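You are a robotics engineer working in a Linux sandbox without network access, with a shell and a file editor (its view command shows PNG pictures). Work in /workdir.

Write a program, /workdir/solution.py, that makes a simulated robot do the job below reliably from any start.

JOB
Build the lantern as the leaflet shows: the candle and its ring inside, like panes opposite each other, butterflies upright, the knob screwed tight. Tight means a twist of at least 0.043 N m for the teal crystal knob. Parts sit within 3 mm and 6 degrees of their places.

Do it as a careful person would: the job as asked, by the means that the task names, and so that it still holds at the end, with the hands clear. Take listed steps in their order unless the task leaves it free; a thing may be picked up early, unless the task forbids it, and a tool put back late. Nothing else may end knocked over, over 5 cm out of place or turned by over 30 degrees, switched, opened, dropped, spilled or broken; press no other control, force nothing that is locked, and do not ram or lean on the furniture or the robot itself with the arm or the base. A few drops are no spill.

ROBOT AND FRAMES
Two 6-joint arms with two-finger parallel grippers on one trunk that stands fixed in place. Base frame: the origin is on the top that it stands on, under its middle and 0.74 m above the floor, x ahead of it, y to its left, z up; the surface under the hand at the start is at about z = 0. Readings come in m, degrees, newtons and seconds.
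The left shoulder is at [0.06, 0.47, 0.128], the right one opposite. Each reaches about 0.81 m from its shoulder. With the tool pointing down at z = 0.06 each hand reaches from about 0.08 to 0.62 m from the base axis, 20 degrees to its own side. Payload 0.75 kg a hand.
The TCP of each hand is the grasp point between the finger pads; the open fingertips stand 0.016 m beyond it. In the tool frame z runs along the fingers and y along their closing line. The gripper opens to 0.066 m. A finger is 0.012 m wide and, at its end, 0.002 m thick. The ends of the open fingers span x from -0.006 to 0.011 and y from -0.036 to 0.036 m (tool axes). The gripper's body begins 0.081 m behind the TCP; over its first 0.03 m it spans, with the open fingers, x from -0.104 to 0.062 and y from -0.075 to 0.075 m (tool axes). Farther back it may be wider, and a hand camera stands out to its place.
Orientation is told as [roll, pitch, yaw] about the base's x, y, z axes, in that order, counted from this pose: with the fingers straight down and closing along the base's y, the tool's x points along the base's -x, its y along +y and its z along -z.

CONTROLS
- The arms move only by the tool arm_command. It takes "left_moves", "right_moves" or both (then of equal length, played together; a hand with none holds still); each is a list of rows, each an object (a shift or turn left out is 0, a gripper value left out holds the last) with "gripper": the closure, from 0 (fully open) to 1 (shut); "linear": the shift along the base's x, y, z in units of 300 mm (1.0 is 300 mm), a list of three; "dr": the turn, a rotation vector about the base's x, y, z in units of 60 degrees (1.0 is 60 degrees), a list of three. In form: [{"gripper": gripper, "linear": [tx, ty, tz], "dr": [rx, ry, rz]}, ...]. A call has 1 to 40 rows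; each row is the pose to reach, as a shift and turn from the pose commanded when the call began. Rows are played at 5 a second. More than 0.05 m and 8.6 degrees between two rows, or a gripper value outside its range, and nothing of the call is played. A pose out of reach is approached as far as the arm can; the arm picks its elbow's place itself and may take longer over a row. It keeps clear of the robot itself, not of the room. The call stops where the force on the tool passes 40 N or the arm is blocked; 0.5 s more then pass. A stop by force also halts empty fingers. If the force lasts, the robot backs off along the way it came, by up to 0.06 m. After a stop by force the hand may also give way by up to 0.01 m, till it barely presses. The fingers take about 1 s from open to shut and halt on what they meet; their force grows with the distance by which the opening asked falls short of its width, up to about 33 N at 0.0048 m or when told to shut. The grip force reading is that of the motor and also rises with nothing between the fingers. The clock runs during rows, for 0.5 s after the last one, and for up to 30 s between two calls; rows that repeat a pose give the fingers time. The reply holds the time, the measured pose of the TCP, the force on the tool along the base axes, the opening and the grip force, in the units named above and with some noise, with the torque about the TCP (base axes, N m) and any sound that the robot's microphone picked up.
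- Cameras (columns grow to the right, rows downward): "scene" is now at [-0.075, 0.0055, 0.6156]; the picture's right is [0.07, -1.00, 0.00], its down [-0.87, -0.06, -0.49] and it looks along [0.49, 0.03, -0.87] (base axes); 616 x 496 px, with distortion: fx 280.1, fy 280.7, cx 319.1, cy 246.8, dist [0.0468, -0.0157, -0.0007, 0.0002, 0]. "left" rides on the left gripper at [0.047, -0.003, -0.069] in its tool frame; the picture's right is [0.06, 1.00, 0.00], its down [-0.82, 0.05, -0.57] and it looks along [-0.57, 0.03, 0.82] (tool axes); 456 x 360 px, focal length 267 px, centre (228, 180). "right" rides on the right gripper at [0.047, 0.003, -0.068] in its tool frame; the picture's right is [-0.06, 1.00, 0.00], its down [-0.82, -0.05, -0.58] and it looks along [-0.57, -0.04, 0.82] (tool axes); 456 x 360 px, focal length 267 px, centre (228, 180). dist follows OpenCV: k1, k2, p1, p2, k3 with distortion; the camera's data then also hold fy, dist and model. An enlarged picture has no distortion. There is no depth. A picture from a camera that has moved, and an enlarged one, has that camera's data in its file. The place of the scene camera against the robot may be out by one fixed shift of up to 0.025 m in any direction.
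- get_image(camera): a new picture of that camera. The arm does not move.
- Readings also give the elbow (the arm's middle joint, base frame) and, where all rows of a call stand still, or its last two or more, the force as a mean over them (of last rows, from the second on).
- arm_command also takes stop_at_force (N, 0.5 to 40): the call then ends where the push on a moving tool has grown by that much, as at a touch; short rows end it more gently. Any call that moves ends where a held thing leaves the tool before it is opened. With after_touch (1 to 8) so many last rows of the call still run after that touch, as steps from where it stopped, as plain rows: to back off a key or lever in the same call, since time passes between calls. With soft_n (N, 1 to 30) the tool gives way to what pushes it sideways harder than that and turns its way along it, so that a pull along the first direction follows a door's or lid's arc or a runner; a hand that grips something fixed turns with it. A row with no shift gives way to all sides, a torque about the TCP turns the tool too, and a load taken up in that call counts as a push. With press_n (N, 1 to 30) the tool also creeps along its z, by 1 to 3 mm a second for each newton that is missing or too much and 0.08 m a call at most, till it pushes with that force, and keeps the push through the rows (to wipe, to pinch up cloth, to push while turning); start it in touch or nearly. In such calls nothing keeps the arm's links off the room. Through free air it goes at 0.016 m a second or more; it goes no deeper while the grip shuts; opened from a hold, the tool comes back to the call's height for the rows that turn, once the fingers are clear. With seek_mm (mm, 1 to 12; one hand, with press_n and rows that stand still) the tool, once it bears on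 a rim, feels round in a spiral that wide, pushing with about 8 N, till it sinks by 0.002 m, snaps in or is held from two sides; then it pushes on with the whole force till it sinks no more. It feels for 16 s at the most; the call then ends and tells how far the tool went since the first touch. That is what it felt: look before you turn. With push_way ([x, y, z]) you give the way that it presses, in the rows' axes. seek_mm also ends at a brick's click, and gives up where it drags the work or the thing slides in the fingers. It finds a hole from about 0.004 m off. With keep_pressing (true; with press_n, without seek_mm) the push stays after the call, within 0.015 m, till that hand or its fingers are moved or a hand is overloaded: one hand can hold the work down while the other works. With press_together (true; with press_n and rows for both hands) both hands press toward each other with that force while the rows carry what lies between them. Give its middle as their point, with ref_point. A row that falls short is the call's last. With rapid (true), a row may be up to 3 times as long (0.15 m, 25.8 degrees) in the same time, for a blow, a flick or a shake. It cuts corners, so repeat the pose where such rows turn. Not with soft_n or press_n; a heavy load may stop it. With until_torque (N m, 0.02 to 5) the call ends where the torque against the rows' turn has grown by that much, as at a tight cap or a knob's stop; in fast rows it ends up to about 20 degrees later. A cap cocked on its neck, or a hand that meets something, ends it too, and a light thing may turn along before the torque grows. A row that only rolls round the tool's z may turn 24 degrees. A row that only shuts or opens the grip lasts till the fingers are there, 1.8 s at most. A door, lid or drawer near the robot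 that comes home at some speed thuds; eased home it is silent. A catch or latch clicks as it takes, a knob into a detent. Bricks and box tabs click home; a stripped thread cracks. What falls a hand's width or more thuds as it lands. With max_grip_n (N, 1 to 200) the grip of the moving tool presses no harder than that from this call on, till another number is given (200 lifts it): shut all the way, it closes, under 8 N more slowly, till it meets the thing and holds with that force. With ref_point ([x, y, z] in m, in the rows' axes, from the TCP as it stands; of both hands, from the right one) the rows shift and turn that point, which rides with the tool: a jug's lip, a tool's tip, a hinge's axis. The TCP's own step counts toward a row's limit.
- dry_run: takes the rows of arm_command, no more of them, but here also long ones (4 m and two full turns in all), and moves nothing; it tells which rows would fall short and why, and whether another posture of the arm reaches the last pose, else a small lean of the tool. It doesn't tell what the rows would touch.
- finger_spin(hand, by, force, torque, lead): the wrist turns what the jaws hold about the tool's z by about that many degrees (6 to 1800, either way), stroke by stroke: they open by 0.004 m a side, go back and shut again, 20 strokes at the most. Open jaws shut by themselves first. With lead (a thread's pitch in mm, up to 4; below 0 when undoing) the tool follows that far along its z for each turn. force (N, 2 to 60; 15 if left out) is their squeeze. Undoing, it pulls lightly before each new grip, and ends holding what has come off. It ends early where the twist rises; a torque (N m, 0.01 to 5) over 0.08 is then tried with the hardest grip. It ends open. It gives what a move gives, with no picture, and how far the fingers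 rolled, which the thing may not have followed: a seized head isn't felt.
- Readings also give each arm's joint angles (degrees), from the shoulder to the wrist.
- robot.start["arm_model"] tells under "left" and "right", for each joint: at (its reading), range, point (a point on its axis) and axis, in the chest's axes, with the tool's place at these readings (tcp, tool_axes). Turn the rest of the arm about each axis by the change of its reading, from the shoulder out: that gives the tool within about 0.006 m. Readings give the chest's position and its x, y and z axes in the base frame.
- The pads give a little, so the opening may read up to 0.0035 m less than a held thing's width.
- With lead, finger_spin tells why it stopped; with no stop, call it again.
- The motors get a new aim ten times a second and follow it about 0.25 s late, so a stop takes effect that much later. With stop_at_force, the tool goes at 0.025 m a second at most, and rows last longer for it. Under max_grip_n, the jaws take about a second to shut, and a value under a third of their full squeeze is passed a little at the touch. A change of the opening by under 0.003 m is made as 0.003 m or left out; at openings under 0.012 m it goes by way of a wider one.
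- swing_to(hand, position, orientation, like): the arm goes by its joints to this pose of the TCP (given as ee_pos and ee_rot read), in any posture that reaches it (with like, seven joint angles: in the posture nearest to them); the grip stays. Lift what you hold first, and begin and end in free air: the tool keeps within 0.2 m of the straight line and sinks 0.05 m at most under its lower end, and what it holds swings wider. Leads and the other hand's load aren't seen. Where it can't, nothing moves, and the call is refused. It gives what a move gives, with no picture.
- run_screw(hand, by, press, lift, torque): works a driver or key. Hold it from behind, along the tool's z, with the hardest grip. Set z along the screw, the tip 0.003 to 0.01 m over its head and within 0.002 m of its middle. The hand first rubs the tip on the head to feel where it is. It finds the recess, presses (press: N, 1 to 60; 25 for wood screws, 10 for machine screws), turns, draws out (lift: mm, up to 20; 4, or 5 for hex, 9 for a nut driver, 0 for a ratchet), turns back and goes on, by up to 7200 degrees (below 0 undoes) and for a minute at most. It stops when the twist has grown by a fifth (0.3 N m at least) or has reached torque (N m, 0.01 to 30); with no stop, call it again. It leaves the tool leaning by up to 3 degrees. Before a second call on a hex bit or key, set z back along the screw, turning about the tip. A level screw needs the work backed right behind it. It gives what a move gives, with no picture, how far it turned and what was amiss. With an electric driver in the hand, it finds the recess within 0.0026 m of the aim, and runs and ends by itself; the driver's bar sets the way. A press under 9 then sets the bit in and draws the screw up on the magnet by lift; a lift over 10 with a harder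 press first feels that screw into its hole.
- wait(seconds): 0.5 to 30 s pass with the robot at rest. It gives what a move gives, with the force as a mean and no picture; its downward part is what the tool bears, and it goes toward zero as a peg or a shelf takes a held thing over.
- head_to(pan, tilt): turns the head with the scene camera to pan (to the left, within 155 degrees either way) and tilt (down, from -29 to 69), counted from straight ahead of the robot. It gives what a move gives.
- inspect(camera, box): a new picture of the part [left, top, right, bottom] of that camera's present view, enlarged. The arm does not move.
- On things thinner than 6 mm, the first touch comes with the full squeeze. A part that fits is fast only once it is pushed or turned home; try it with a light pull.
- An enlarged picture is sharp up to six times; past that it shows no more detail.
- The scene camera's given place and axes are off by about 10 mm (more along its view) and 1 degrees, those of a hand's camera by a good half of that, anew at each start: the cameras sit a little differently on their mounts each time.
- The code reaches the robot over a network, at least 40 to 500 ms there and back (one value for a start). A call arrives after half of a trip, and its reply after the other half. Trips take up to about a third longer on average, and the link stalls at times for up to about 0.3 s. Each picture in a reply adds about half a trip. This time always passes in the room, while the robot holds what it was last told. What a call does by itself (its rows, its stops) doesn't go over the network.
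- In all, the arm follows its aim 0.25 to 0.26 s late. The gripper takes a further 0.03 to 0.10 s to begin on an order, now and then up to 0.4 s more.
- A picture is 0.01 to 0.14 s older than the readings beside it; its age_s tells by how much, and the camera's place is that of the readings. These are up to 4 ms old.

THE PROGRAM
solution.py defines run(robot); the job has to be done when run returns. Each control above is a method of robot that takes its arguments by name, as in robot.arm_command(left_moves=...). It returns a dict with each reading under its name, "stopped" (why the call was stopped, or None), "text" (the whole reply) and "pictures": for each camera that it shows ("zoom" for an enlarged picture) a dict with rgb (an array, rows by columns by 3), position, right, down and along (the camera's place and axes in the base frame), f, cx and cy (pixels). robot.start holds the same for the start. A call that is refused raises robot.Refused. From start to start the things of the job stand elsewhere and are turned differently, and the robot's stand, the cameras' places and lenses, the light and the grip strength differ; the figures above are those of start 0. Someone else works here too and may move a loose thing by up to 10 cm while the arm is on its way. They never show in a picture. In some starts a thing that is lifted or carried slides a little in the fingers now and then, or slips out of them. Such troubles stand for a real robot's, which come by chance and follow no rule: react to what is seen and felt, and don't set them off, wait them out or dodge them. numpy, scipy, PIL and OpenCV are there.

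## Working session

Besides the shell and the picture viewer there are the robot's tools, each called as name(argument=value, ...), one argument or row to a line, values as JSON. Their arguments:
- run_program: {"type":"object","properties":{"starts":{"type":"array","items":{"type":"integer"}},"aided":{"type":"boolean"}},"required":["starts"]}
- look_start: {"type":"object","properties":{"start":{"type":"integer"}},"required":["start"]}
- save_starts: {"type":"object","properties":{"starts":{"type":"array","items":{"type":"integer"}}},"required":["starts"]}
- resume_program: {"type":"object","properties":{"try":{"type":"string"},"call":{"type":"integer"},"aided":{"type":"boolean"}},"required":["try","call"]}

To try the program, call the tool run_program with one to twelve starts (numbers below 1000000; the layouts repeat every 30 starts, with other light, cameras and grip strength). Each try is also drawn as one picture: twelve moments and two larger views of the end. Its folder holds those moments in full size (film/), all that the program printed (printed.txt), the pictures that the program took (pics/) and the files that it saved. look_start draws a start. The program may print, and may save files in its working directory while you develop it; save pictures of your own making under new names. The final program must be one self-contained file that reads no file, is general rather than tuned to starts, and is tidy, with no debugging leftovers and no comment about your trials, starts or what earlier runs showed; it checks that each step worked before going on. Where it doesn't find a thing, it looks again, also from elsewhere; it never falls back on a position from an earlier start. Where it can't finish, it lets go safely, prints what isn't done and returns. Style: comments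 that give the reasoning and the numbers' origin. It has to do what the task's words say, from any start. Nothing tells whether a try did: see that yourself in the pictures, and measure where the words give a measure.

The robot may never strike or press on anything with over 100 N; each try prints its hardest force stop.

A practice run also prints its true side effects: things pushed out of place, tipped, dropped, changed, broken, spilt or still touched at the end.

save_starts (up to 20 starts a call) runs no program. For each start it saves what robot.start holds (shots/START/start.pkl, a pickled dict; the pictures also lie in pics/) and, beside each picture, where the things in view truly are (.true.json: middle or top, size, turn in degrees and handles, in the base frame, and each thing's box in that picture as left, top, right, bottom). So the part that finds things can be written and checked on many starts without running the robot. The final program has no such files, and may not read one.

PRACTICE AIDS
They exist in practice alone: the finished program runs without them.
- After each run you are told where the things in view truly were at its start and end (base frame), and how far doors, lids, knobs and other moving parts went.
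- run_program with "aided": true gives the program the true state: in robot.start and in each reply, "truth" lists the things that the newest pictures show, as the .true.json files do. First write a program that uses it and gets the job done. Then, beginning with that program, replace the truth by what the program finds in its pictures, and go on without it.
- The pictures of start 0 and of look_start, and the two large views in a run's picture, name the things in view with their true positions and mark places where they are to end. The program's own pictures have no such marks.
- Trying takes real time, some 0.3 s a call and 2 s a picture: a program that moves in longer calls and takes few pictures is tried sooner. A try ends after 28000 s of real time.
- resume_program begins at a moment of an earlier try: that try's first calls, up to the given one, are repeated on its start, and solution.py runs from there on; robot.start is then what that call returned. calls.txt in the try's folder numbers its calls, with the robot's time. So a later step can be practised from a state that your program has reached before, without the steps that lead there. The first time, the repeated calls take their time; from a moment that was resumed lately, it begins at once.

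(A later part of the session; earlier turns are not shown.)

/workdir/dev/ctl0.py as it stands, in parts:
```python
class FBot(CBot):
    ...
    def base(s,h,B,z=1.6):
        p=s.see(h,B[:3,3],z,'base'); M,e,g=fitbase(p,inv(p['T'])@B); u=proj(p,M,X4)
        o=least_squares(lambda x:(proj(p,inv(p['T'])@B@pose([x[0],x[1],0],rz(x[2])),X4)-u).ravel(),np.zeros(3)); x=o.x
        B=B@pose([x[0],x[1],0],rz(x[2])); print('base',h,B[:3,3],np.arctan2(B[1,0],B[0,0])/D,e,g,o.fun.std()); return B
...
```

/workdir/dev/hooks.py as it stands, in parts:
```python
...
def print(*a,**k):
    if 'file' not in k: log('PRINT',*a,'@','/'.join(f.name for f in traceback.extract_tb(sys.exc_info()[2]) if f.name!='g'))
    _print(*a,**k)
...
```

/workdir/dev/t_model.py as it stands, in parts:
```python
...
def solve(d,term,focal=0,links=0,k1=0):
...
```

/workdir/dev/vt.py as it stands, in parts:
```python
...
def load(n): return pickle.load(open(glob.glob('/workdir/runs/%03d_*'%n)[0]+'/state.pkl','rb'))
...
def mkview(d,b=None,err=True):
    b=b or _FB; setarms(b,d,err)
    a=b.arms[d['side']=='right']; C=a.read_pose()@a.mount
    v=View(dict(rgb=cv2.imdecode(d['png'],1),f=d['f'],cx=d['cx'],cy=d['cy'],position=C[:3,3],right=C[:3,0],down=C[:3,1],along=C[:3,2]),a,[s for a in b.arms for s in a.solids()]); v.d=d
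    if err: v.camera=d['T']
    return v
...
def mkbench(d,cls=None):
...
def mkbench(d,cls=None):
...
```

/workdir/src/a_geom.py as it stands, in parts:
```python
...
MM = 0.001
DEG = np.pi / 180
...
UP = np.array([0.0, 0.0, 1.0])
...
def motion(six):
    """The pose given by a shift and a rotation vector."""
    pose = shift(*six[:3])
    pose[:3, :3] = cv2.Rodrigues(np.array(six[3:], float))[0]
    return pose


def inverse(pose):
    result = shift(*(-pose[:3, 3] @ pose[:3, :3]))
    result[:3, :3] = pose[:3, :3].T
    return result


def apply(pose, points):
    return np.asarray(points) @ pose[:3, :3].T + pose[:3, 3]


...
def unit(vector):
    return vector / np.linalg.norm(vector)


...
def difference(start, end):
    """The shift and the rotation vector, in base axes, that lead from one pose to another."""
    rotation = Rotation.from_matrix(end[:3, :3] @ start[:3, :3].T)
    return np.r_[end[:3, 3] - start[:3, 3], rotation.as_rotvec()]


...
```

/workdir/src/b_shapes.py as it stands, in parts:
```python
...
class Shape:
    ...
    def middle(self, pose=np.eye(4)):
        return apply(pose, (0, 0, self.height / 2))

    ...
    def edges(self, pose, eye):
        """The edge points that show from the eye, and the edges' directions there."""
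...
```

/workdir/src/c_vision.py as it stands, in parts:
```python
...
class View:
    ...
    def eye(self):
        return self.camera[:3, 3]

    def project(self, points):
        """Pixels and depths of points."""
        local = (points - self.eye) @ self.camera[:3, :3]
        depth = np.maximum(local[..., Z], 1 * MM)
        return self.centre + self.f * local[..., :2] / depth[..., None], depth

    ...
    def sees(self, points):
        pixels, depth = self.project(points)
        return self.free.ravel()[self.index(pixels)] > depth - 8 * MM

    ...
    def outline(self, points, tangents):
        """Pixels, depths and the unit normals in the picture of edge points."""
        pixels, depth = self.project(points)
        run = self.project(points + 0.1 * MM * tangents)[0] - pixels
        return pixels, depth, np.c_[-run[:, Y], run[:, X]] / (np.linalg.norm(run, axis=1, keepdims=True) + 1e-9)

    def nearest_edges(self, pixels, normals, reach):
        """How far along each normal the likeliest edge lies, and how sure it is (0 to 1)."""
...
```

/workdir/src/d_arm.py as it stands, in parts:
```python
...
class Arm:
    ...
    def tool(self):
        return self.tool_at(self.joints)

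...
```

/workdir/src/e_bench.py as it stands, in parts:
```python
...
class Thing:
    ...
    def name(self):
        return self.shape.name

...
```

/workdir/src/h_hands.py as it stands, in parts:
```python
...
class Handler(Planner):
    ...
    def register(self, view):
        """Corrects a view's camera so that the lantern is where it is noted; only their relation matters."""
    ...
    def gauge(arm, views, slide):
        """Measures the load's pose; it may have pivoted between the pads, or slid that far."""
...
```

```bash
cd /workdir && grep -n "def settle" -A8 src/d_arm.py | head -12; cat > dev/t_gauge.py <<'E'
# offline check of register + gauge against the truth; usage: t_gauge.py [patchfile] [kinds]
exec(open('/workdir/dev/vt.py').read())
import multiprocessing as mp
if len(sys.argv)>1 and sys.argv[1]!='-': exec(open(sys.argv[1]).read())
C=pickle.load(open('/tmp/cases.pkl','rb'))
def near(tr,name,p):
    c=[t for t in tr or [] if t['name'].split()[-1]==name.split()[-1]]
    return min((np.array(t['centre']) for t in c),key=lambda c:np.linalg.norm(c-p)) if c else None
def one(k):
    run,i,da,db=C[k]; vs=[]
    try:
        for d in (da,db):
            b=mkbench(d); vs.append(b.register(mkview(d,b)))
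        arm=next(a for a in b.arms if a.load); sh=arm.load.shape
        pre=arm.held; post=b.gauge(arm,vs,33*MM)
    except Trouble as e: return None
    tr=(db['truth'] or [])+(da['truth'] or [])
    tl,tb=near(tr,sh.name,sh.middle(post)),near(tr,'base',b.base.middle)
    if tl is None or tb is None or np.linalg.norm(tl-sh.middle(post))>.025: return None
    off=tb-b.base.middle; R=arm.tool[:3,:3]; y=unit(R[:,1]*(1,1,0)); F=np.array([np.cross(y,UP),y,UP])
    az=[np.arctan2(*(v.eye-sh.middle(post))[1::-1])/DEG for v in vs]
    return run,i,sh.name,F@(sh.middle(pre)+off-tl)*1e3,F@(sh.middle(post)+off-tl)*1e3,az,difference(pre,post)[3:]/DEG
kinds=sys.argv[2].split(',') if len(sys.argv)>2 else None
def kind(k):
    d=C[k][3]; return d['things'][next(l for l in d['load'] if l)[0]][1].split()[-1]
seen=set(); K=[]
for k in range(len(C)):
    key=C[k][0],next(l for l in C[k][3]['load'] if l)[0]
    if key not in seen and (not kinds or kind(k) in kinds): K.append(k); seen.add(key)
cv2.setNumThreads(1)
with mp.Pool(2) as p: R=[r for r in p.map(one,K) if r]
pickle.dump(R,open('/tmp/gauge.pkl','wb'))
for n in sorted({r[2].split()[-1] for r in R}):
    rs=[r for r in R if r[2].split()[-1]==n]; a,c=np.array([r[3] for r in rs]),np.array([r[4] for r in rs])
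    print('%-6s n%3d pre mean %s mad %s | post mean %s sd %s max %s'%(n,len(rs),np.median(a,0).round(1),(1.48*np.median(abs(a-np.median(a,0)),0)).round(1),c.mean(0).round(1),c.std(0).round(2),abs(c).max(0).round(1)))
for r in sorted(R,key=lambda r:-np.hypot(*r[4][:2]))[:8]: print(r[0],r[1],r[2],r[3].round(1),r[4].round(1),np.round(r[5]),r[6].round(1))
E
export OMP_NUM_THREADS=1 OPENBLAS_NUM_THREADS=1; time python dev/t_gauge.py 2>&1 | tail -20 | cut -c1-200
```

```text
146:    def settle(self):
147-        """Rows count from the commanded pose, which no reading tells; a swing on the spot makes it known."""
148-        self.commanded = self.read_pose()
149-        with contextlib.suppress(self.robot.Refused):
150-            self.readings.update(self.robot.swing_to(hand=self.side, position=self.reading('ee_pos'),
151-                                                     orientation=self.reading('ee_rot'),
152-                                                     like=self.reading('joint angles')))
153-
154-    def play(self, poses, opening=None, **options):
candle n 25 pre mean [0.2 0.1 0.7] mad [0.7 0.9 0.6] | post mean [ 0.1 -0.1  0.8] sd [0.55 0.4  0.44] max [1.2 0.8 2. ]
knob   n 22 pre mean [-0.2 -0.8  1.2] mad [0.7 1.  0.7] | post mean [-0.3 -0.1  0.6] sd [0.67 0.55 0.43] max [1.8 1.4 1.4]
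pane   n 97 pre mean [ 0.  -0.4  0.7] mad [1.5 0.8 1. ] | post mean [-0.2 -0.4  1.4] sd [0.72 0.81 0.41] max [2.2 2.8 2.5]
post   n100 pre mean [ 0.  -0.2  0.7] mad [0.5 0.9 0.7] | post mean [ 0.1 -0.   0.7] sd [0.68 0.6  0.5 ] max [1.7 1.5 2.2]
ring   n 25 pre mean [-0.2 -0.1  0.5] mad [0.5 1.  0.5] | post mean [0.1 0.3 0.6] sd [1.03 1.08 0.55] max [3.4 4.4 1.8]
roof   n 23 pre mean [0.4 0.2 1.2] mad [0.6 0.6 0.8] | post mean [0.2 0.2 1.1] sd [0.56 0.7  0.35] max [1.2 1.4 1.9]
031_start18 45 ring [-0.9  4.5  0.3] [2.1 4.4 1.8] [ 75. 136.] [-0.   0.6 -0.2]
034_start16 53 ring [-1.1 -1.   1. ] [-3.4 -0.6 -0.2] [94. 54.] [ 2.  -0.5 -0.1]
034_start16 102 teal pane [ 0.4 -0.3 14.6] [ 0.7 -2.8  0.1] [ 93. 113.] [-1.9  3.3 -2.2]
034_start2 86 teal pane [ 1.8 -1.8  1.8] [ 1.2 -2.4  1.3] [ 94. 135.] [ 0.2 -1.1  0.5]
034_start17 85 teal pane [0.3 0.5 1.1] [ 2.2 -0.1  1.6] [ 49. 128.] [0.  0.1 0.5]
031_start11 93 teal pane [18.4 -1.5  2. ] [ 0.4 -2.1  1.8] [130.  69.] [ 0.9 -2.4 -1.3]
034_start2 73 butterfly pane [-1.1  0.2 -0.2] [-1.2  1.5  1.3] [48. 50.] [-0.6  0.7  0.4]
033_start16 92 teal pane [0.8 0.1 3. ] [1.7 0.9 2.3] [143.  64.] [-0.5 -0.5  0.6]
real	1m18.893s
user	2m24.463s
sys	0m2.049s
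```

```bash
cd /workdir && cat > /tmp/p1.py <<'E'
import os
GROW=float(os.environ.get('GROW',.3)); PER=int(os.environ.get('PER',0)); CNT=float(os.environ.get('CNT',4))
def fit(shape, pose, views, frame, spread, reach=2 * MM):
    def posed(change):
        return frame @ motion(change[:6] * spread) @ inverse(frame) @ pose
    n=6+len(views)
    change = np.zeros(n)
    for width in (reach, reach, reach / 2, 0.5 * MM, 0.5 * MM):
        current = posed(change)
        nudges = [posed(change + nudge) @ inverse(current) for nudge in 0.01 * np.eye(n)[:6]]
        found = []
        for k,view in enumerate(views):
            points, tangents = shape.edges(current, view.eye)
            shown = view.sees(points)
            if shown.sum() < 8:
                continue
            pixels, depth, normals = view.outline(points[shown], tangents[shown])
            scale = view.f / np.median(depth)
            offsets, sure = view.nearest_edges(pixels, normals, max(width * scale, 1.2))
            rates = [((view.project(apply(nudge, points[shown]))[0] - pixels) * normals).sum(1) / 0.01
                     for nudge in nudges]
            out=np.sign(((pixels-view.project(shape.middle(current))[0])*normals).sum(1))*scale*GROW*MM
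            rates+=[out*(j==k*PER) for j in range(len(views))]
            found.append(np.c_[np.c_[np.transpose(rates), offsets] / np.hypot(0.35, width / 2 * scale), sure])
        if not found:
            return pose, 0.0
        found = np.vstack(found)
        rates, offsets, sure = found[:, :n], found[:, n], found[:, n+1]
        step = np.zeros(n); change[6:]=0
        for _ in range(6):
            weighted = rates.T * sure / CNT / (1 + (offsets - rates @ step) ** 2)
            step = np.linalg.solve(weighted @ rates + np.eye(n), weighted @ offsets - change)
        change = change + step
    met = sure * (np.abs(offsets - rates @ step) < 2.5)
    return posed(change), met.sum() / (len(met) + 8)
E
export OMP_NUM_THREADS=1 OPENBLAS_NUM_THREADS=1; for e in "GROW=0.3 PER=0" "GROW=0.3 PER=1" "GROW=0.3 PER=1 CNT=12"; do echo $e; env $e python dev/t_gauge.py /tmp/p1.py 2>&1 | tail -20 | cut -c1-200 | sed 's/pre mean.*| post//' | head -10; done
```

```text
GROW=0.3 PER=0
candle n 25  mean [ 0.1 -0.1  0.7] sd [0.57 0.36 0.45] max [1.3 0.9 1.9]
knob   n 22  mean [-0.2 -0.2  0.8] sd [0.69 0.54 0.52] max [1.6 1.5 1.8]
pane   n 97  mean [-0.2 -0.3  1.4] sd [0.67 0.76 0.43] max [1.7 2.2 3.1]
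post   n100  mean [ 0.1 -0.   0.7] sd [0.85 0.61 0.54] max [4.3 1.5 2.2]
ring   n 25  mean [0.3 0.2 0.5] sd [1.05 1.07 0.56] max [2.8 4.3 1.8]
roof   n 23  mean [0.2 0.2 1.2] sd [0.51 0.67 0.38] max [1.2 1.4 2.1]
031_start18 45 ring [-0.9  4.5  0.3] [2.1 4.3 1.8] [ 75. 136.] [-0.6  0.4 -0.1]
034_start16 61 post [-0.5  0.6 29.5] [-4.3  1.4 -0.1] [-39. -97.] [ 0.3 -0.7 -3.3]
034_start16 53 ring [-1.1 -1.   1. ] [-2.8 -0.6 -0.1] [94. 54.] [ 1.1  0.6 -0.3]
034_start2 86 teal pane [ 1.8 -1.8  1.8] [ 1.1 -2.2  0.9] [ 94. 135.] [ 0.2 -1.1  0.8]
GROW=0.3 PER=1
candle n 25  mean [ 0.1 -0.1  0.7] sd [0.57 0.37 0.47] max [1.3 0.9 1.9]
knob   n 22  mean [-0.2 -0.2  0.8] sd [0.69 0.54 0.52] max [1.6 1.5 1.8]
pane   n 97  mean [-0.2 -0.4  1.4] sd [0.67 0.76 0.39] max [1.6 2.3 2.5]
post   n100  mean [ 0.1 -0.   0.6] sd [0.85 0.61 0.54] max [4.3 1.5 2. ]
ring   n 25  mean [0.1 0.2 0.4] sd [1.02 1.1  0.55] max [3.2 4.5 1.5]
roof   n 23  mean [0.3 0.2 1.3] sd [0.54 0.69 0.38] max [1.5 1.4 2.1]
031_start18 45 ring [-0.9  4.5  0.3] [2.1 4.5 1.5] [ 75. 136.] [ 0.2  0.8 -0.3]
034_start16 61 post [-0.5  0.6 29.5] [-4.3  1.4 -0.1] [-39. -97.] [ 0.3 -0.7 -3.2]
034_start16 53 ring [-1.1 -1.   1. ] [-3.2 -0.5 -0.3] [94. 54.] [ 1.5  0.2 -0.3]
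034_start2 86 teal pane [ 1.8 -1.8  1.8] [ 1.1 -2.3  1. ] [ 94. 135.] [ 0.2 -1.1  0.7]
GROW=0.3 PER=1 CNT=12
candle n 25  mean [ 0.1 -0.1  0.8] sd [0.57 0.36 0.45] max [1.4 0.8 2. ]
knob   n 22  mean [-0.2 -0.2  0.9] sd [0.62 0.53 0.48] max [1.6 1.3 1.7]
pane   n 97  mean [-0.2 -0.4  1.4] sd [0.63 0.7  0.73] max [1.5 1.7 7.5]
post   n100  mean [ 0.1 -0.   0.6] sd [0.8  0.58 0.5 ] max [4.6 1.4 2. ]
ring   n 25  mean [0.1 0.2 0.5] sd [0.82 1.08 0.55] max [2.4 4.4 2. ]
roof   n 23  mean [0.3 0.1 1.3] sd [0.51 0.66 0.35] max [1.3 1.4 2.2]
031_start18 45 ring [-0.9  4.5  0.3] [2.4 4.4 2. ] [ 75. 136.] [-0.3  0.2 -0. ]
034_start16 61 post [-0.5  0.6 29.5] [-4.6  1.1 -0. ] [-39. -97.] [ 0.4 -0.6 -0.8]
034_start16 53 ring [-1.1 -1.   1. ] [-2.  -1.3  0.2] [94. 54.] [ 2.  -0.5 -0. ]
034_start2 86 teal pane [ 1.8 -1.8  1.8] [ 1.2 -1.6  1.2] [ 94. 135.] [ 0.  -1.1  0.6]
```

```bash
cd /workdir && python - <<'E'
import glob,re,numpy as np,collections
S=collections.defaultdict(list)
for f in sorted(glob.glob('runs/03[34]_*/log.txt')):
    L=[l.split() for l in open(f)]
    for a,b in zip(L,L[1:]):
        if len(a)>5 and len(b)>5 and a[3]=='register' and b[3]=='stands_at' and a[4]!='TROUBLE':
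            S[b[4]].append((float(a[5]),f[5:-8],a[4]))
for k,v in S.items():
    v.sort(); print(k,len(v),np.median([x[0] for x in v]),v[:5])
E
grep -c "" runs/034_start4/log.txt
```

```text
candle 24 0.855 [(0.79, '034_start14', 'v43'), (0.8, '033_start6', 'v43'), (0.83, '033_start12', 'v47'), (0.83, '033_start20', 'v43'), (0.83, '034_start19', 'v44')]
ring 24 0.85 [(0.77, '033_start9', 'v49'), (0.78, '034_start16', 'v59'), (0.79, '033_start20', 'v52'), (0.8, '033_start12', 'v53'), (0.82, '033_start15', 'v49')]
post 96 0.79 [(0.67, '034_start19', 'v75'), (0.68, '034_start14', 'v60'), (0.7, '034_start14', 'v55'), (0.7, '034_start14', 'v74'), (0.72, '033_start29', 'v54')]
butterfly 42 0.77 [(0.65, '033_start16', 'v83'), (0.67, '033_start16', 'v89'), (0.72, '034_start12', 'v104'), (0.72, '034_start17', 'v73'), (0.72, '034_start2', 'v84')]
teal 37 0.75 [(0.39, '034_start4', 'v97'), (0.61, '034_start16', 'v100'), (0.66, '034_start19', 'v91'), (0.69, '033_start9', 'v175'), (0.7, '033_start20', 'v92')]
roof 16 0.6799999999999999 [(0.46, '033_start3', 'v112'), (0.47, '033_start23', 'v140'), (0.48, '033_start20', 'v107'), (0.5, '033_start29', 'v118'), (0.5, '033_start6', 'v109')]
knob 28 0.83 [(0.76, '033_start15', 'v107'), (0.76, '033_start16', 'v115'), (0.76, '033_start29', 'v125'), (0.77, '033_start22', 'v117'), (0.8, '033_start20', 'v112')]
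223
```

```bash
cd /workdir && wc -l src/*.py && cat src/a_geom.py src/b_shapes.py src/c_vision.py
```

```text
  188 src/a_geom.py
  105 src/b_shapes.py
  169 src/c_vision.py
  277 src/d_arm.py
  216 src/e_bench.py
  289 src/f_find.py
  110 src/g_plan.py
  229 src/h_hands.py
  170 src/i_job.py
 1753 total
"""Builds the butterfly lantern in the leaflet's order: base, candle, ring, posts, panes, roof, knob.

The parts fit within about 1.5 mm, while the arms' readings are off by ten times that. So the arms
first calibrate themselves on pictures of the lantern's base. Things are then found by matching the
edges of their known shapes in the hand cameras' pictures, and each part is measured again in the
hand, by the other hand's camera, before and while it goes in.

Lengths are in metres and angles in radians; a pose is a 4 x 4 matrix in the base frame.
"""
import collections
import contextlib
import functools
import heapq
import itertools

import cv2
import numpy as np
from scipy.optimize import least_squares
from scipy.spatial import ConvexHull
from scipy.spatial.transform import Rotation

MM = 0.001
DEG = np.pi / 180
X, Y, Z = 0, 1, 2
UP = np.array([0.0, 0.0, 1.0])


class Trouble(Exception):
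    """A step did not go as planned; the caller looks again and tries anew."""


class NoWay(Trouble):
    """No plan was found, so nothing has moved."""


# ---------------------------------------------------------------------------------------- poses

def shift(x=0.0, y=0.0, z=0.0):
    pose = np.eye(4)
    pose[:3, 3] = x, y, z
    return pose


def turn(axis, angle):
    i, j = (axis + 1) % 3, (axis + 2) % 3
    pose = np.eye(4)
    pose[i, i] = pose[j, j] = np.cos(angle)
    pose[j, i] = np.sin(angle)
    pose[i, j] = -pose[j, i]
    return pose


def motion(six):
    """The pose given by a shift and a rotation vector."""
    pose = shift(*six[:3])
    pose[:3, :3] = cv2.Rodrigues(np.array(six[3:], float))[0]
    return pose


def inverse(pose):
    result = shift(*(-pose[:3, 3] @ pose[:3, :3]))
    result[:3, :3] = pose[:3, :3].T
    return result


def apply(pose, points):
    return np.asarray(points) @ pose[:3, :3].T + pose[:3, 3]


def raised(pose, height):
    return shift(z=height) @ pose


def heading(pose):
    return np.arctan2(pose[Y, X], pose[X, X])


def unit(vector):
    return vector / np.linalg.norm(vector)


def angle_between(a, b):
    return np.arctan2(np.linalg.norm(np.cross(a, b)), np.dot(a, b))


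def difference(start, end):
    """The shift and the rotation vector, in base axes, that lead from one pose to another."""
    rotation = Rotation.from_matrix(end[:3, :3] @ start[:3, :3].T)
    return np.r_[end[:3, 3] - start[:3, 3], rotation.as_rotvec()]


def apart(start, end):
    """The distance and the angle between two poses."""
    return np.linalg.norm(difference(start, end).reshape(2, 3), axis=1)


def straight(start, end, length, angle=7 * DEG):
    """Evenly spaced poses after start up to end, at most that length and angle apart."""
    count = int(max(apart(start, end) / (length, angle))) + 1
    origin, whole = shift(*start[:3, 3]), difference(start, end)
    return [origin @ motion(whole * k / count) @ inverse(origin) @ start for k in range(1, count + 1)]


def pointing(yaw, tilt):
    """The tool's attitude: fingers down, leaning by tilt so that they point towards yaw."""
    return turn(Z, yaw) @ turn(Y, np.pi - tilt)


# --------------------------------------------------------------------------------------- solids

def points_along(a, b, spacing):
    count = int(np.linalg.norm(b - a) / spacing) + 1
    return a + (np.arange(count)[:, None] + 0.5) / count * (b - a)


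class Solid:
    """A convex body, as points along its edges and the planes of its faces (outside is positive)."""

    def __init__(self, points, planes, corners=(), edges=()):
        self.points, self.planes, self.corners, self.edges = points, planes, corners, edges
        self.low, self.high = points.min(0), points.max(0)

    def at(self, pose):
        return Solid(apply(pose, self.points), self.planes @ inverse(pose))

    def distance(self, points):
        """How far outside the points are at least."""
        return (self.planes[:, :3] @ points.T + self.planes[:, 3:]).max(0)

    def entry(self, eye, rays):
        """The multiple of each ray at which it enters the body; infinite where it misses."""
        rate = self.planes[:, :3] @ rays.T + 1e-12
        at = -(self.planes[:, :3] @ eye + self.planes[:, 3])[:, None] / rate
        first = np.where(rate < 0, at, -np.inf).max(0)
        last = np.where(rate > 0, at, np.inf).min(0)
        return np.where((first < last) & (first > 0), first, np.inf)


def hull(*outlines, spacing=8 * MM):
    """The solid that just encloses the outlines; its edges hold both ends and both faces' normals."""
    corners = np.vstack(outlines)
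    shell = ConvexHull(corners)
    edges = []
    for face, neighbours in enumerate(shell.neighbors):
        for k, other in enumerate(neighbours):
            normals = shell.equations[[face, other], :3]
            if other > face and normals[0] @ normals[1] < 0.9999:
                edges.append((*corners[np.delete(shell.simplices[face], k)], *normals))
    points = np.vstack([corners] + [points_along(a, b, spacing) for a, b, _, _ in edges])
    return Solid(points, np.unique(shell.equations.round(7), axis=0), corners, edges)


def oblong(length, width, z, x=0, y=0):
    """A level rectangle, given in mm."""
    signs = (1, 1), (-1, 1), (-1, -1), (1, -1)
    return np.array([(x + i * length / 2, y + j * width / 2, z) for i, j in signs]) * MM


def square(width, z, x=0, y=0):
    return oblong(width, width, z, x, y)


def circle(width, z, sides=32):
    """A level regular polygon, given in mm across its flats."""
    angles = (np.arange(sides) + 0.5) * 2 * np.pi / sides
    radius = width / 2 / np.cos(np.pi / sides)
    return np.c_[radius * np.cos(angles), radius * np.sin(angles), np.full(sides, z)] * MM


def block(length, width, low, high, x=0, y=0, **options):
    return hull(oblong(length, width, low, x, y), oblong(length, width, high, x, y), **options)


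def rod(width, low, high, sides=32, **options):
    return hull(circle(width, low, sides), circle(width, high, sides), **options)


def gap(these, those, enough=30 * MM):
    """The clearance between two groups of solids, up to `enough`; negative where they overlap."""
    if not these or not those:
        return enough
    low, high = np.array([b.low for b in those]), np.array([b.high for b in those])
    for a in these:
        boxes_apart = np.maximum(low - a.high, a.low - high).max(1)
        for k in np.flatnonzero(boxes_apart < enough):
            b = those[k]
            enough = min(enough, max(boxes_apart[k], min(a.distance(b.points).min(), b.distance(a.points).min())))
    return enough


# ------------------------------------------------------------------------------------- the kit

class Shape:
    """What a kind of thing looks like. Its origin is the middle of its foot, its z its upright axis.

    marks are outlines on its faces (holes, rims, prints), anticlockwise from outside. Edges lower than
    seen_above are too ragged or too shaded to go by. folds is how many turns about z leave it
    unchanged. colour is a test that the pixels of the swatch points pass.
    """

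    def __init__(self, name, solids, marks=(), seen_above=-1.0, folds=4, spacing=4 * MM, colour=None, swatch=None):
        self.name, self.solids, self.marks, self.folds = name, solids, marks, folds
        self.seen_above, self.spacing, self.colour, self.swatch = seen_above, spacing, colour, swatch
        self.height = max(solid.high[Z] for solid in solids)
        self.radius = max(np.linalg.norm(solid.points - self.middle(), axis=1).max() for solid in solids)
        edges = [edge for solid in solids for edge in solid.edges if np.linalg.norm(edge[1] - edge[0]) > 1.2 * MM]
        for mark in marks:
            facing = unit(np.cross(mark, np.roll(mark, -1, 0)).sum(0))
            edges += [(a, b, facing, facing) for a, b in zip(mark, np.roll(mark, -1, 0))]
        samples = np.array([(point, unit(b - a), one, other) for a, b, one, other in edges
                            for point in points_along(a, b, spacing) if point[Z] > seen_above])
        self.points, self.tangents, self.normals = samples[:, 0], samples[:, 1], samples[:, 2:]
        # Facets that meet at under 15 degrees stand for a round face, which shows only its contour.
        agreement = (self.normals[:, 0] * self.normals[:, 1]).sum(1)
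        self.smooth = (agreement > np.cos(15 * DEG)) & (agreement < 0.9999)

    def middle(self, pose=np.eye(4)):
        return apply(pose, (0, 0, self.height / 2))

    def at(self, pose):
        return [solid.at(pose) for solid in self.solids]

    def twins(self, pose):
        """All the poses in which it is just as in this one."""
        return [pose @ turn(Z, 2 * np.pi * k / self.folds) for k in range(self.folds)]

    def edges(self, pose, eye):
        """The edge points that show from the eye, and the edges' directions there."""
        eye = apply(inverse(pose), eye)
        front = np.einsum('ijk,ik->ij', self.normals, eye - self.points) > 0
        shown = np.flatnonzero(front.any(1) & ~(self.smooth & front.all(1)))
        if len(self.solids) > 1:
            for solid in self.solids:
                shown = shown[solid.entry(eye, self.points[shown] - eye) > 0.995]
        return apply(pose, self.points[shown]), self.tangents[shown] @ pose[:3, :3].T


def assembly(carrier, parts):
    """One shape for a carrier and the parts on it, which are given with their poses in its axes."""
    solids = [hull(apply(pose, solid.corners)) for shape, pose in parts for solid in shape.solids]
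    marks = [apply(pose, mark) for shape, pose in parts for mark in shape.marks]
    return Shape(carrier.name, [*carrier.solids, *solids], [*carrier.marks, *marks], carrier.seen_above, 1,
                 carrier.spacing)


def teal(rgb):
    """Red is a third of green and blue in the teal glass, nine tenths in the green board."""
    return rgb[..., 0] + 10.0 < 0.7 * rgb[..., 1:].min(-1)


def pale(rgb):
    """Blue is nine tenths of red in the cream wax, two thirds in wood."""
    return rgb.min(-1) > np.maximum(0.78 * rgb.max(-1), 105)


def lying(shape, axis_height, axis=Y):
    """The pose of a shape on its side, with its middle over the origin."""
    return shift(z=axis_height * MM) @ turn(axis, np.pi / 2) @ shift(z=-shape.height / 2)


# Sizes in mm, measured on close-up pictures of the kit. 24 folds stand for a round thing.
CORNERS = [(x, y) for x in (44, -44) for y in (44, -44)]
SLOTS = -72, -24, 24, 72
BASE = Shape('base', [block(114, 114, 0, 20), rod(48, 20, 26)],
             [square(10.5, 20, x, y) for x, y in CORNERS] + [circle(42, 26)], seen_above=19.5 * MM)
CANDLE = Shape('candle', [rod(38, 0, 52), hull(circle(3.5, 56), circle(9, 62), circle(1, 73))], folds=24,
               spacing=2 * MM, colour=pale, swatch=circle(20, 46, 8))
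RING = Shape('ring', [rod(48, 0, 12)], [circle(40, 12)], seen_above=11.5 * MM, folds=24)
POST = Shape('post', [block(9.3, 9.3, 0, 13), block(16, 16, 13, 120),
                      hull(square(6.3, 120), square(6.3, 124), square(2, 129.5))],
             [square(4, 120, x, y) for x in (6, -6) for y in (6, -6)])
PANE = Shape('teal pane', [block(78, 3, 0, 104)], folds=2,
             swatch=np.mgrid[-30:31:10, :1, 86:99:6].reshape(3, -1).T * MM)
WING = MM * np.array([(x, -1.6, z) for x, z in (
    (28.3, 74.7), (22, 74.8), (14, 71.6), (8.3, 67.2), (1.2, 58.8), (1, 43.8), (6, 37.7), (13, 39.2), (15.5, 36.1),
    (18.6, 37.6), (18.7, 40.2), (15.9, 43.1), (16.7, 48), (15.2, 52.3), (21.2, 55), (23.5, 57.8), (25.2, 64),
    (25.5, 70.2))])
BUTTERFLY = Shape('butterfly pane', PANE.solids, [wing * (face, face, 1) for face in (1, -1)
                                                  for wing in (WING, WING[::-1] * (-1, 1, 1))], folds=2)
ROOF = Shape('roof', [block(114, 114, 0, 6), hull(square(75, 6), square(32, 25)), block(32, 32, 25, 39.5),
                      rod(5.5, 39.5, 50, sides=4)], [square(7.6, 6, x, y) for x, y in CORNERS], seen_above=5.5 * MM)
KNOB = Shape('knob', [rod(20, 0, 12), hull(circle(14, 12, 8), circle(27, 18.5, 8), circle(27, 28.5, 8),
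                                           circle(14, 34, 8))], folds=8, colour=teal, swatch=circle(10, 25, 8))
POST_RACK = Shape('post rack', [block(190, 50, 0, 22)], [square(11, 22, x) for x in SLOTS], 21.5 * MM, folds=2)
PANE_RACK = Shape('pane rack', [block(190, 100, 0, 24)], [oblong(4, 80, 24, x) for x in SLOTS], 23.5 * MM, folds=2)
BOARD = Shape('board', [block(320, 640, 0, 8, spacing=20 * MM)], seen_above=7.5 * MM, folds=1, spacing=10 * MM)
BOARD_TOP = 8 * MM

# The ways in which each thing can rest on a level top, the likelier first.
UPRIGHT = np.eye(4)
ATTITUDES = {BASE: [UPRIGHT], CANDLE: [UPRIGHT, lying(CANDLE, 19)], RING: [UPRIGHT], POST: [lying(POST, 8)],
             PANE: [lying(PANE, 1.5, X)], BUTTERFLY: [lying(PANE, 1.5, X)], ROOF: [UPRIGHT],
             KNOB: [lying(KNOB, 13.5), UPRIGHT], POST_RACK: [UPRIGHT], PANE_RACK: [UPRIGHT]}


# --------------------------------------------------------------------------------------- vision

DIRECTIONS = 8  # edge directions told apart in a coarse search


def read_camera(picture):
    camera = shift(*picture['position'])
    axes = np.transpose([picture[axis] for axis in ('right', 'down', 'along')])
    camera[:3, :3] = Rotation.from_matrix(axes).as_matrix()
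    return camera


class View:
    """A hand camera's picture, with that arm's joints and the solids of both arms at that moment."""

    def __init__(self, picture, arm, arms):
        self.rgb, self.f = picture['rgb'], picture['f']
        self.centre = np.array([picture['cx'], picture['cy']]) - 0.5  # pixel k spans k to k + 1
        self.size = np.array(self.rgb.shape[1::-1])
        self.arm, self.arms = arm, arms
        self.joints = arm.backward(read_camera(picture) @ inverse(arm.mount))
        self.camera = arm.camera_on(arm.tool_at(self.joints))
        # A root lifts the edges of dark things; the blur calms the grain.
        self.image = cv2.GaussianBlur(16 * np.sqrt(self.rgb.astype(np.float32) + 16), (0, 0), 0.9)
        self.slope_x, self.slope_y = (cv2.Sobel(self.image, -1, *order, scale=1 / 8) for order in ((1, 0), (0, 1)))
        self.slope = np.sqrt((self.slope_x ** 2 + self.slope_y ** 2).mean(2))
        # The flattest third of a picture shows only grain; an edge stands well above that.
        self.faint = 0.5 + 2.5 * np.percentile(self.slope, 33)
        self.free = None

    @property
    def eye(self):
        return self.camera[:3, 3]

    def project(self, points):
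        """Pixels and depths of points."""
        local = (points - self.eye) @ self.camera[:3, :3]
        depth = np.maximum(local[..., Z], 1 * MM)
        return self.centre + self.f * local[..., :2] / depth[..., None], depth

    def hide(self, solids):
        """Notes how far each pixel sees before it meets an arm or one of these solids."""
        free = np.full(self.size[::-1] // 2, 9, np.float32)
        for solid in self.arms + solids:
            pixels = self.project(solid.points)[0] / 2
            (left, top), (right, bottom) = np.clip([pixels.min(0), pixels.max(0) + 1], 0, self.size // 2).astype(int)
            grid = np.mgrid[top:bottom, left:right][::-1].reshape(2, -1).T
            rays = np.c_[(2 * grid + 0.5 - self.centre) / self.f, np.ones(len(grid))] @ self.camera[:3, :3].T
            patch = free[top:bottom, left:right]
            np.minimum(patch, solid.entry(self.eye, rays).reshape(patch.shape), out=patch)
        free[[0, -1]] = free[:, [0, -1]] = 0
        self.free = cv2.erode(free, np.ones((3, 3))).repeat(2, 0).repeat(2, 1)

    def index(self, pixels):
        """Flat indices of pixels; those outside the picture go to its border, which sees nothing."""
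        whole = np.clip(pixels + 0.5, 0, self.size - 1).astype(np.int32)
        return whole[..., Y] * self.size[X] + whole[..., X]

    def sees(self, points):
        pixels, depth = self.project(points)
        return self.free.ravel()[self.index(pixels)] > depth - 8 * MM

    def colours(self, points):
        """The colours at those of the points that are in view."""
        return self.rgb.reshape(-1, 3)[self.index(self.project(points[self.sees(points)])[0])]

    def edge_maps(self, slack):
        """For each direction, how surely an edge runs within slack pixels, less what clutter gives."""
        doubled = np.arctan2(2 * (self.slope_x * self.slope_y).sum(2), (self.slope_x ** 2 - self.slope_y ** 2).sum(2))
        rows, columns = np.indices(doubled.shape, np.float32)
        across, down = np.cos(doubled / 2), np.sin(doubled / 2)
        sure = self.slope ** 2 / (self.slope ** 2 + np.float32(self.faint) ** 2 * 2)
        for side in (1, -1):
            sure *= self.slope >= cv2.remap(self.slope, columns + side * across, rows + side * down, cv2.INTER_LINEAR)
        disc = cv2.getStructuringElement(cv2.MORPH_ELLIPSE, (2 * slack + 1,) * 2)
        maps = []
        for k in range(DIRECTIONS):
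            aligned = ((1 + np.cos(doubled - np.float32(2 * np.pi * k / DIRECTIONS))) / 2) ** 4
            near = cv2.GaussianBlur(cv2.dilate(sure * aligned, disc), (0, 0), slack / 2)
            maps.append(near - 0.6 * cv2.blur(near, (12 * slack + 1,) * 2))
        return np.array(maps).reshape(DIRECTIONS, -1)

    def outline(self, points, tangents):
        """Pixels, depths and the unit normals in the picture of edge points."""
        pixels, depth = self.project(points)
        run = self.project(points + 0.1 * MM * tangents)[0] - pixels
        return pixels, depth, np.c_[-run[:, Y], run[:, X]] / (np.linalg.norm(run, axis=1, keepdims=True) + 1e-9)

    def nearest_edges(self, pixels, normals, reach):
        """How far along each normal the likeliest edge lies, and how sure it is (0 to 1)."""
        steps = np.arange(-2 * reach, 2 * reach + 0.1, 0.5)
        spots = (pixels[:, None] + normals[:, None] * steps[:, None]).astype(np.float32)
        slope_x, slope_y = (cv2.remap(slope, spots, None, cv2.INTER_CUBIC) for slope in (self.slope_x, self.slope_y))
        nx, ny = normals.T[:, :, None, None]
        across = np.sqrt(((slope_x * nx + slope_y * ny) ** 2).mean(2))
        along = np.sqrt(((slope_x * ny - slope_y * nx) ** 2).mean(2))[:, 1:-1]
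        before, here, after = across[:, :-2], across[:, 1:-1], across[:, 2:]
        strength = np.maximum(here - along, 0) * (here > before) * (here >= after)
        best = np.arange(len(pixels)), (np.sqrt(strength) * np.exp(-0.5 * (steps[1:-1] / reach) ** 2)).argmax(1)
        vertex = (after - before)[best] / (2 * np.maximum((2 * here - before - after)[best], 1e-6))
        sure = strength[best] ** 2 / (strength[best] ** 2 + (self.faint / 2) ** 2)
        return steps[1:-1][best[1]] + 0.5 * np.clip(vertex, -1, 1), sure


def scan(shape, poses, shifts, view, slack):
    """Scores each pose, moved by each of the shifts, by how much of its outline lies near edges."""
    middles = np.array([shape.middle(pose) for pose in poses])
    centres, distances = view.project(middles)
    maps = view.edge_maps(int(np.clip(slack * view.f / np.median(distances) + 0.5, 1, 6)))
    scores = []
    for pose, middle, centre, distance in zip(poses, middles, centres, distances):
        points, tangents = shape.edges(pose, view.eye)
        few = slice(None, None, len(points) // 70 + 1)
        pixels, depth, normals = view.outline(points[few], tangents[few])
        direction = np.round(np.arctan2(normals[:, Y], normals[:, X]) / np.pi * DIRECTIONS).astype(int)
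        # A short shift of the thing moves each point's picture in inverse proportion to its depth.
        moves = view.project(middle + shifts)[0] - centre
        index = view.index(pixels + moves[:, None] * (distance / depth)[:, None])
        seen = view.free.ravel()[index] > depth - 8 * MM
        # The added count keeps a pose that hardly shows from winning by chance.
        scores.append((maps[direction % DIRECTIONS, index] * seen).sum(1) / (seen.sum(1) + 20))
    return np.array(scores)


def fit(shape, pose, views, frame, spread, reach=2 * MM):
    """Draws a pose onto the edges in the views. Returns it with the share of its outline that is met.

    spread is how far the pose may be expected to shift along, and turn about, the frame's axes.
    """
    def posed(change):
        return frame @ motion(change * spread) @ inverse(frame) @ pose

    change = np.zeros(6)
    for width in (reach, reach, reach / 2, 0.5 * MM, 0.5 * MM):
        current = posed(change)
        nudges = [posed(change + nudge) @ inverse(current) for nudge in 0.01 * np.eye(6)]
        found = []
        for view in views:
            points, tangents = shape.edges(current, view.eye)
            shown = view.sees(points)
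            if shown.sum() < 8:
                continue
            pixels, depth, normals = view.outline(points[shown], tangents[shown])
            scale = view.f / np.median(depth)
            offsets, sure = view.nearest_edges(pixels, normals, max(width * scale, 1.2))
            rates = [((view.project(apply(nudge, points[shown]))[0] - pixels) * normals).sum(1) / 0.01
                     for nudge in nudges]
            # An edge is placed to a third of a pixel, and the shapes are true to a quarter of a mm.
            found.append(np.c_[np.c_[np.transpose(rates), offsets] / np.hypot(0.35, width / 2 * scale), sure])
        if not found:
            return pose, 0.0
        found = np.vstack(found)
        rates, offsets, sure = found[:, :6], found[:, 6], found[:, 7]
        step = np.zeros(6)
        for _ in range(6):
            # Neighbouring points err alike, so four of them count as one; outliers fade (Cauchy).
            weighted = rates.T * sure / 4 / (1 + (offsets - rates @ step) ** 2)
            step = np.linalg.solve(weighted @ rates + np.eye(6), weighted @ offsets - change)
        change = change + step
    met = sure * (np.abs(offsets - rates @ step) < 2.5)
    return posed(change), met.sum() / (len(met) + 8)


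def grid(half, pitch, first=(1, 0, 0), second=(0, 1, 0)):
    """Shifts that cover a square, spanned by two directions."""
    steps = np.arange(-round(half / pitch), round(half / pitch) + 1) * pitch
    return np.array(list(itertools.product(steps, steps))) @ np.array([first, second], float)
```

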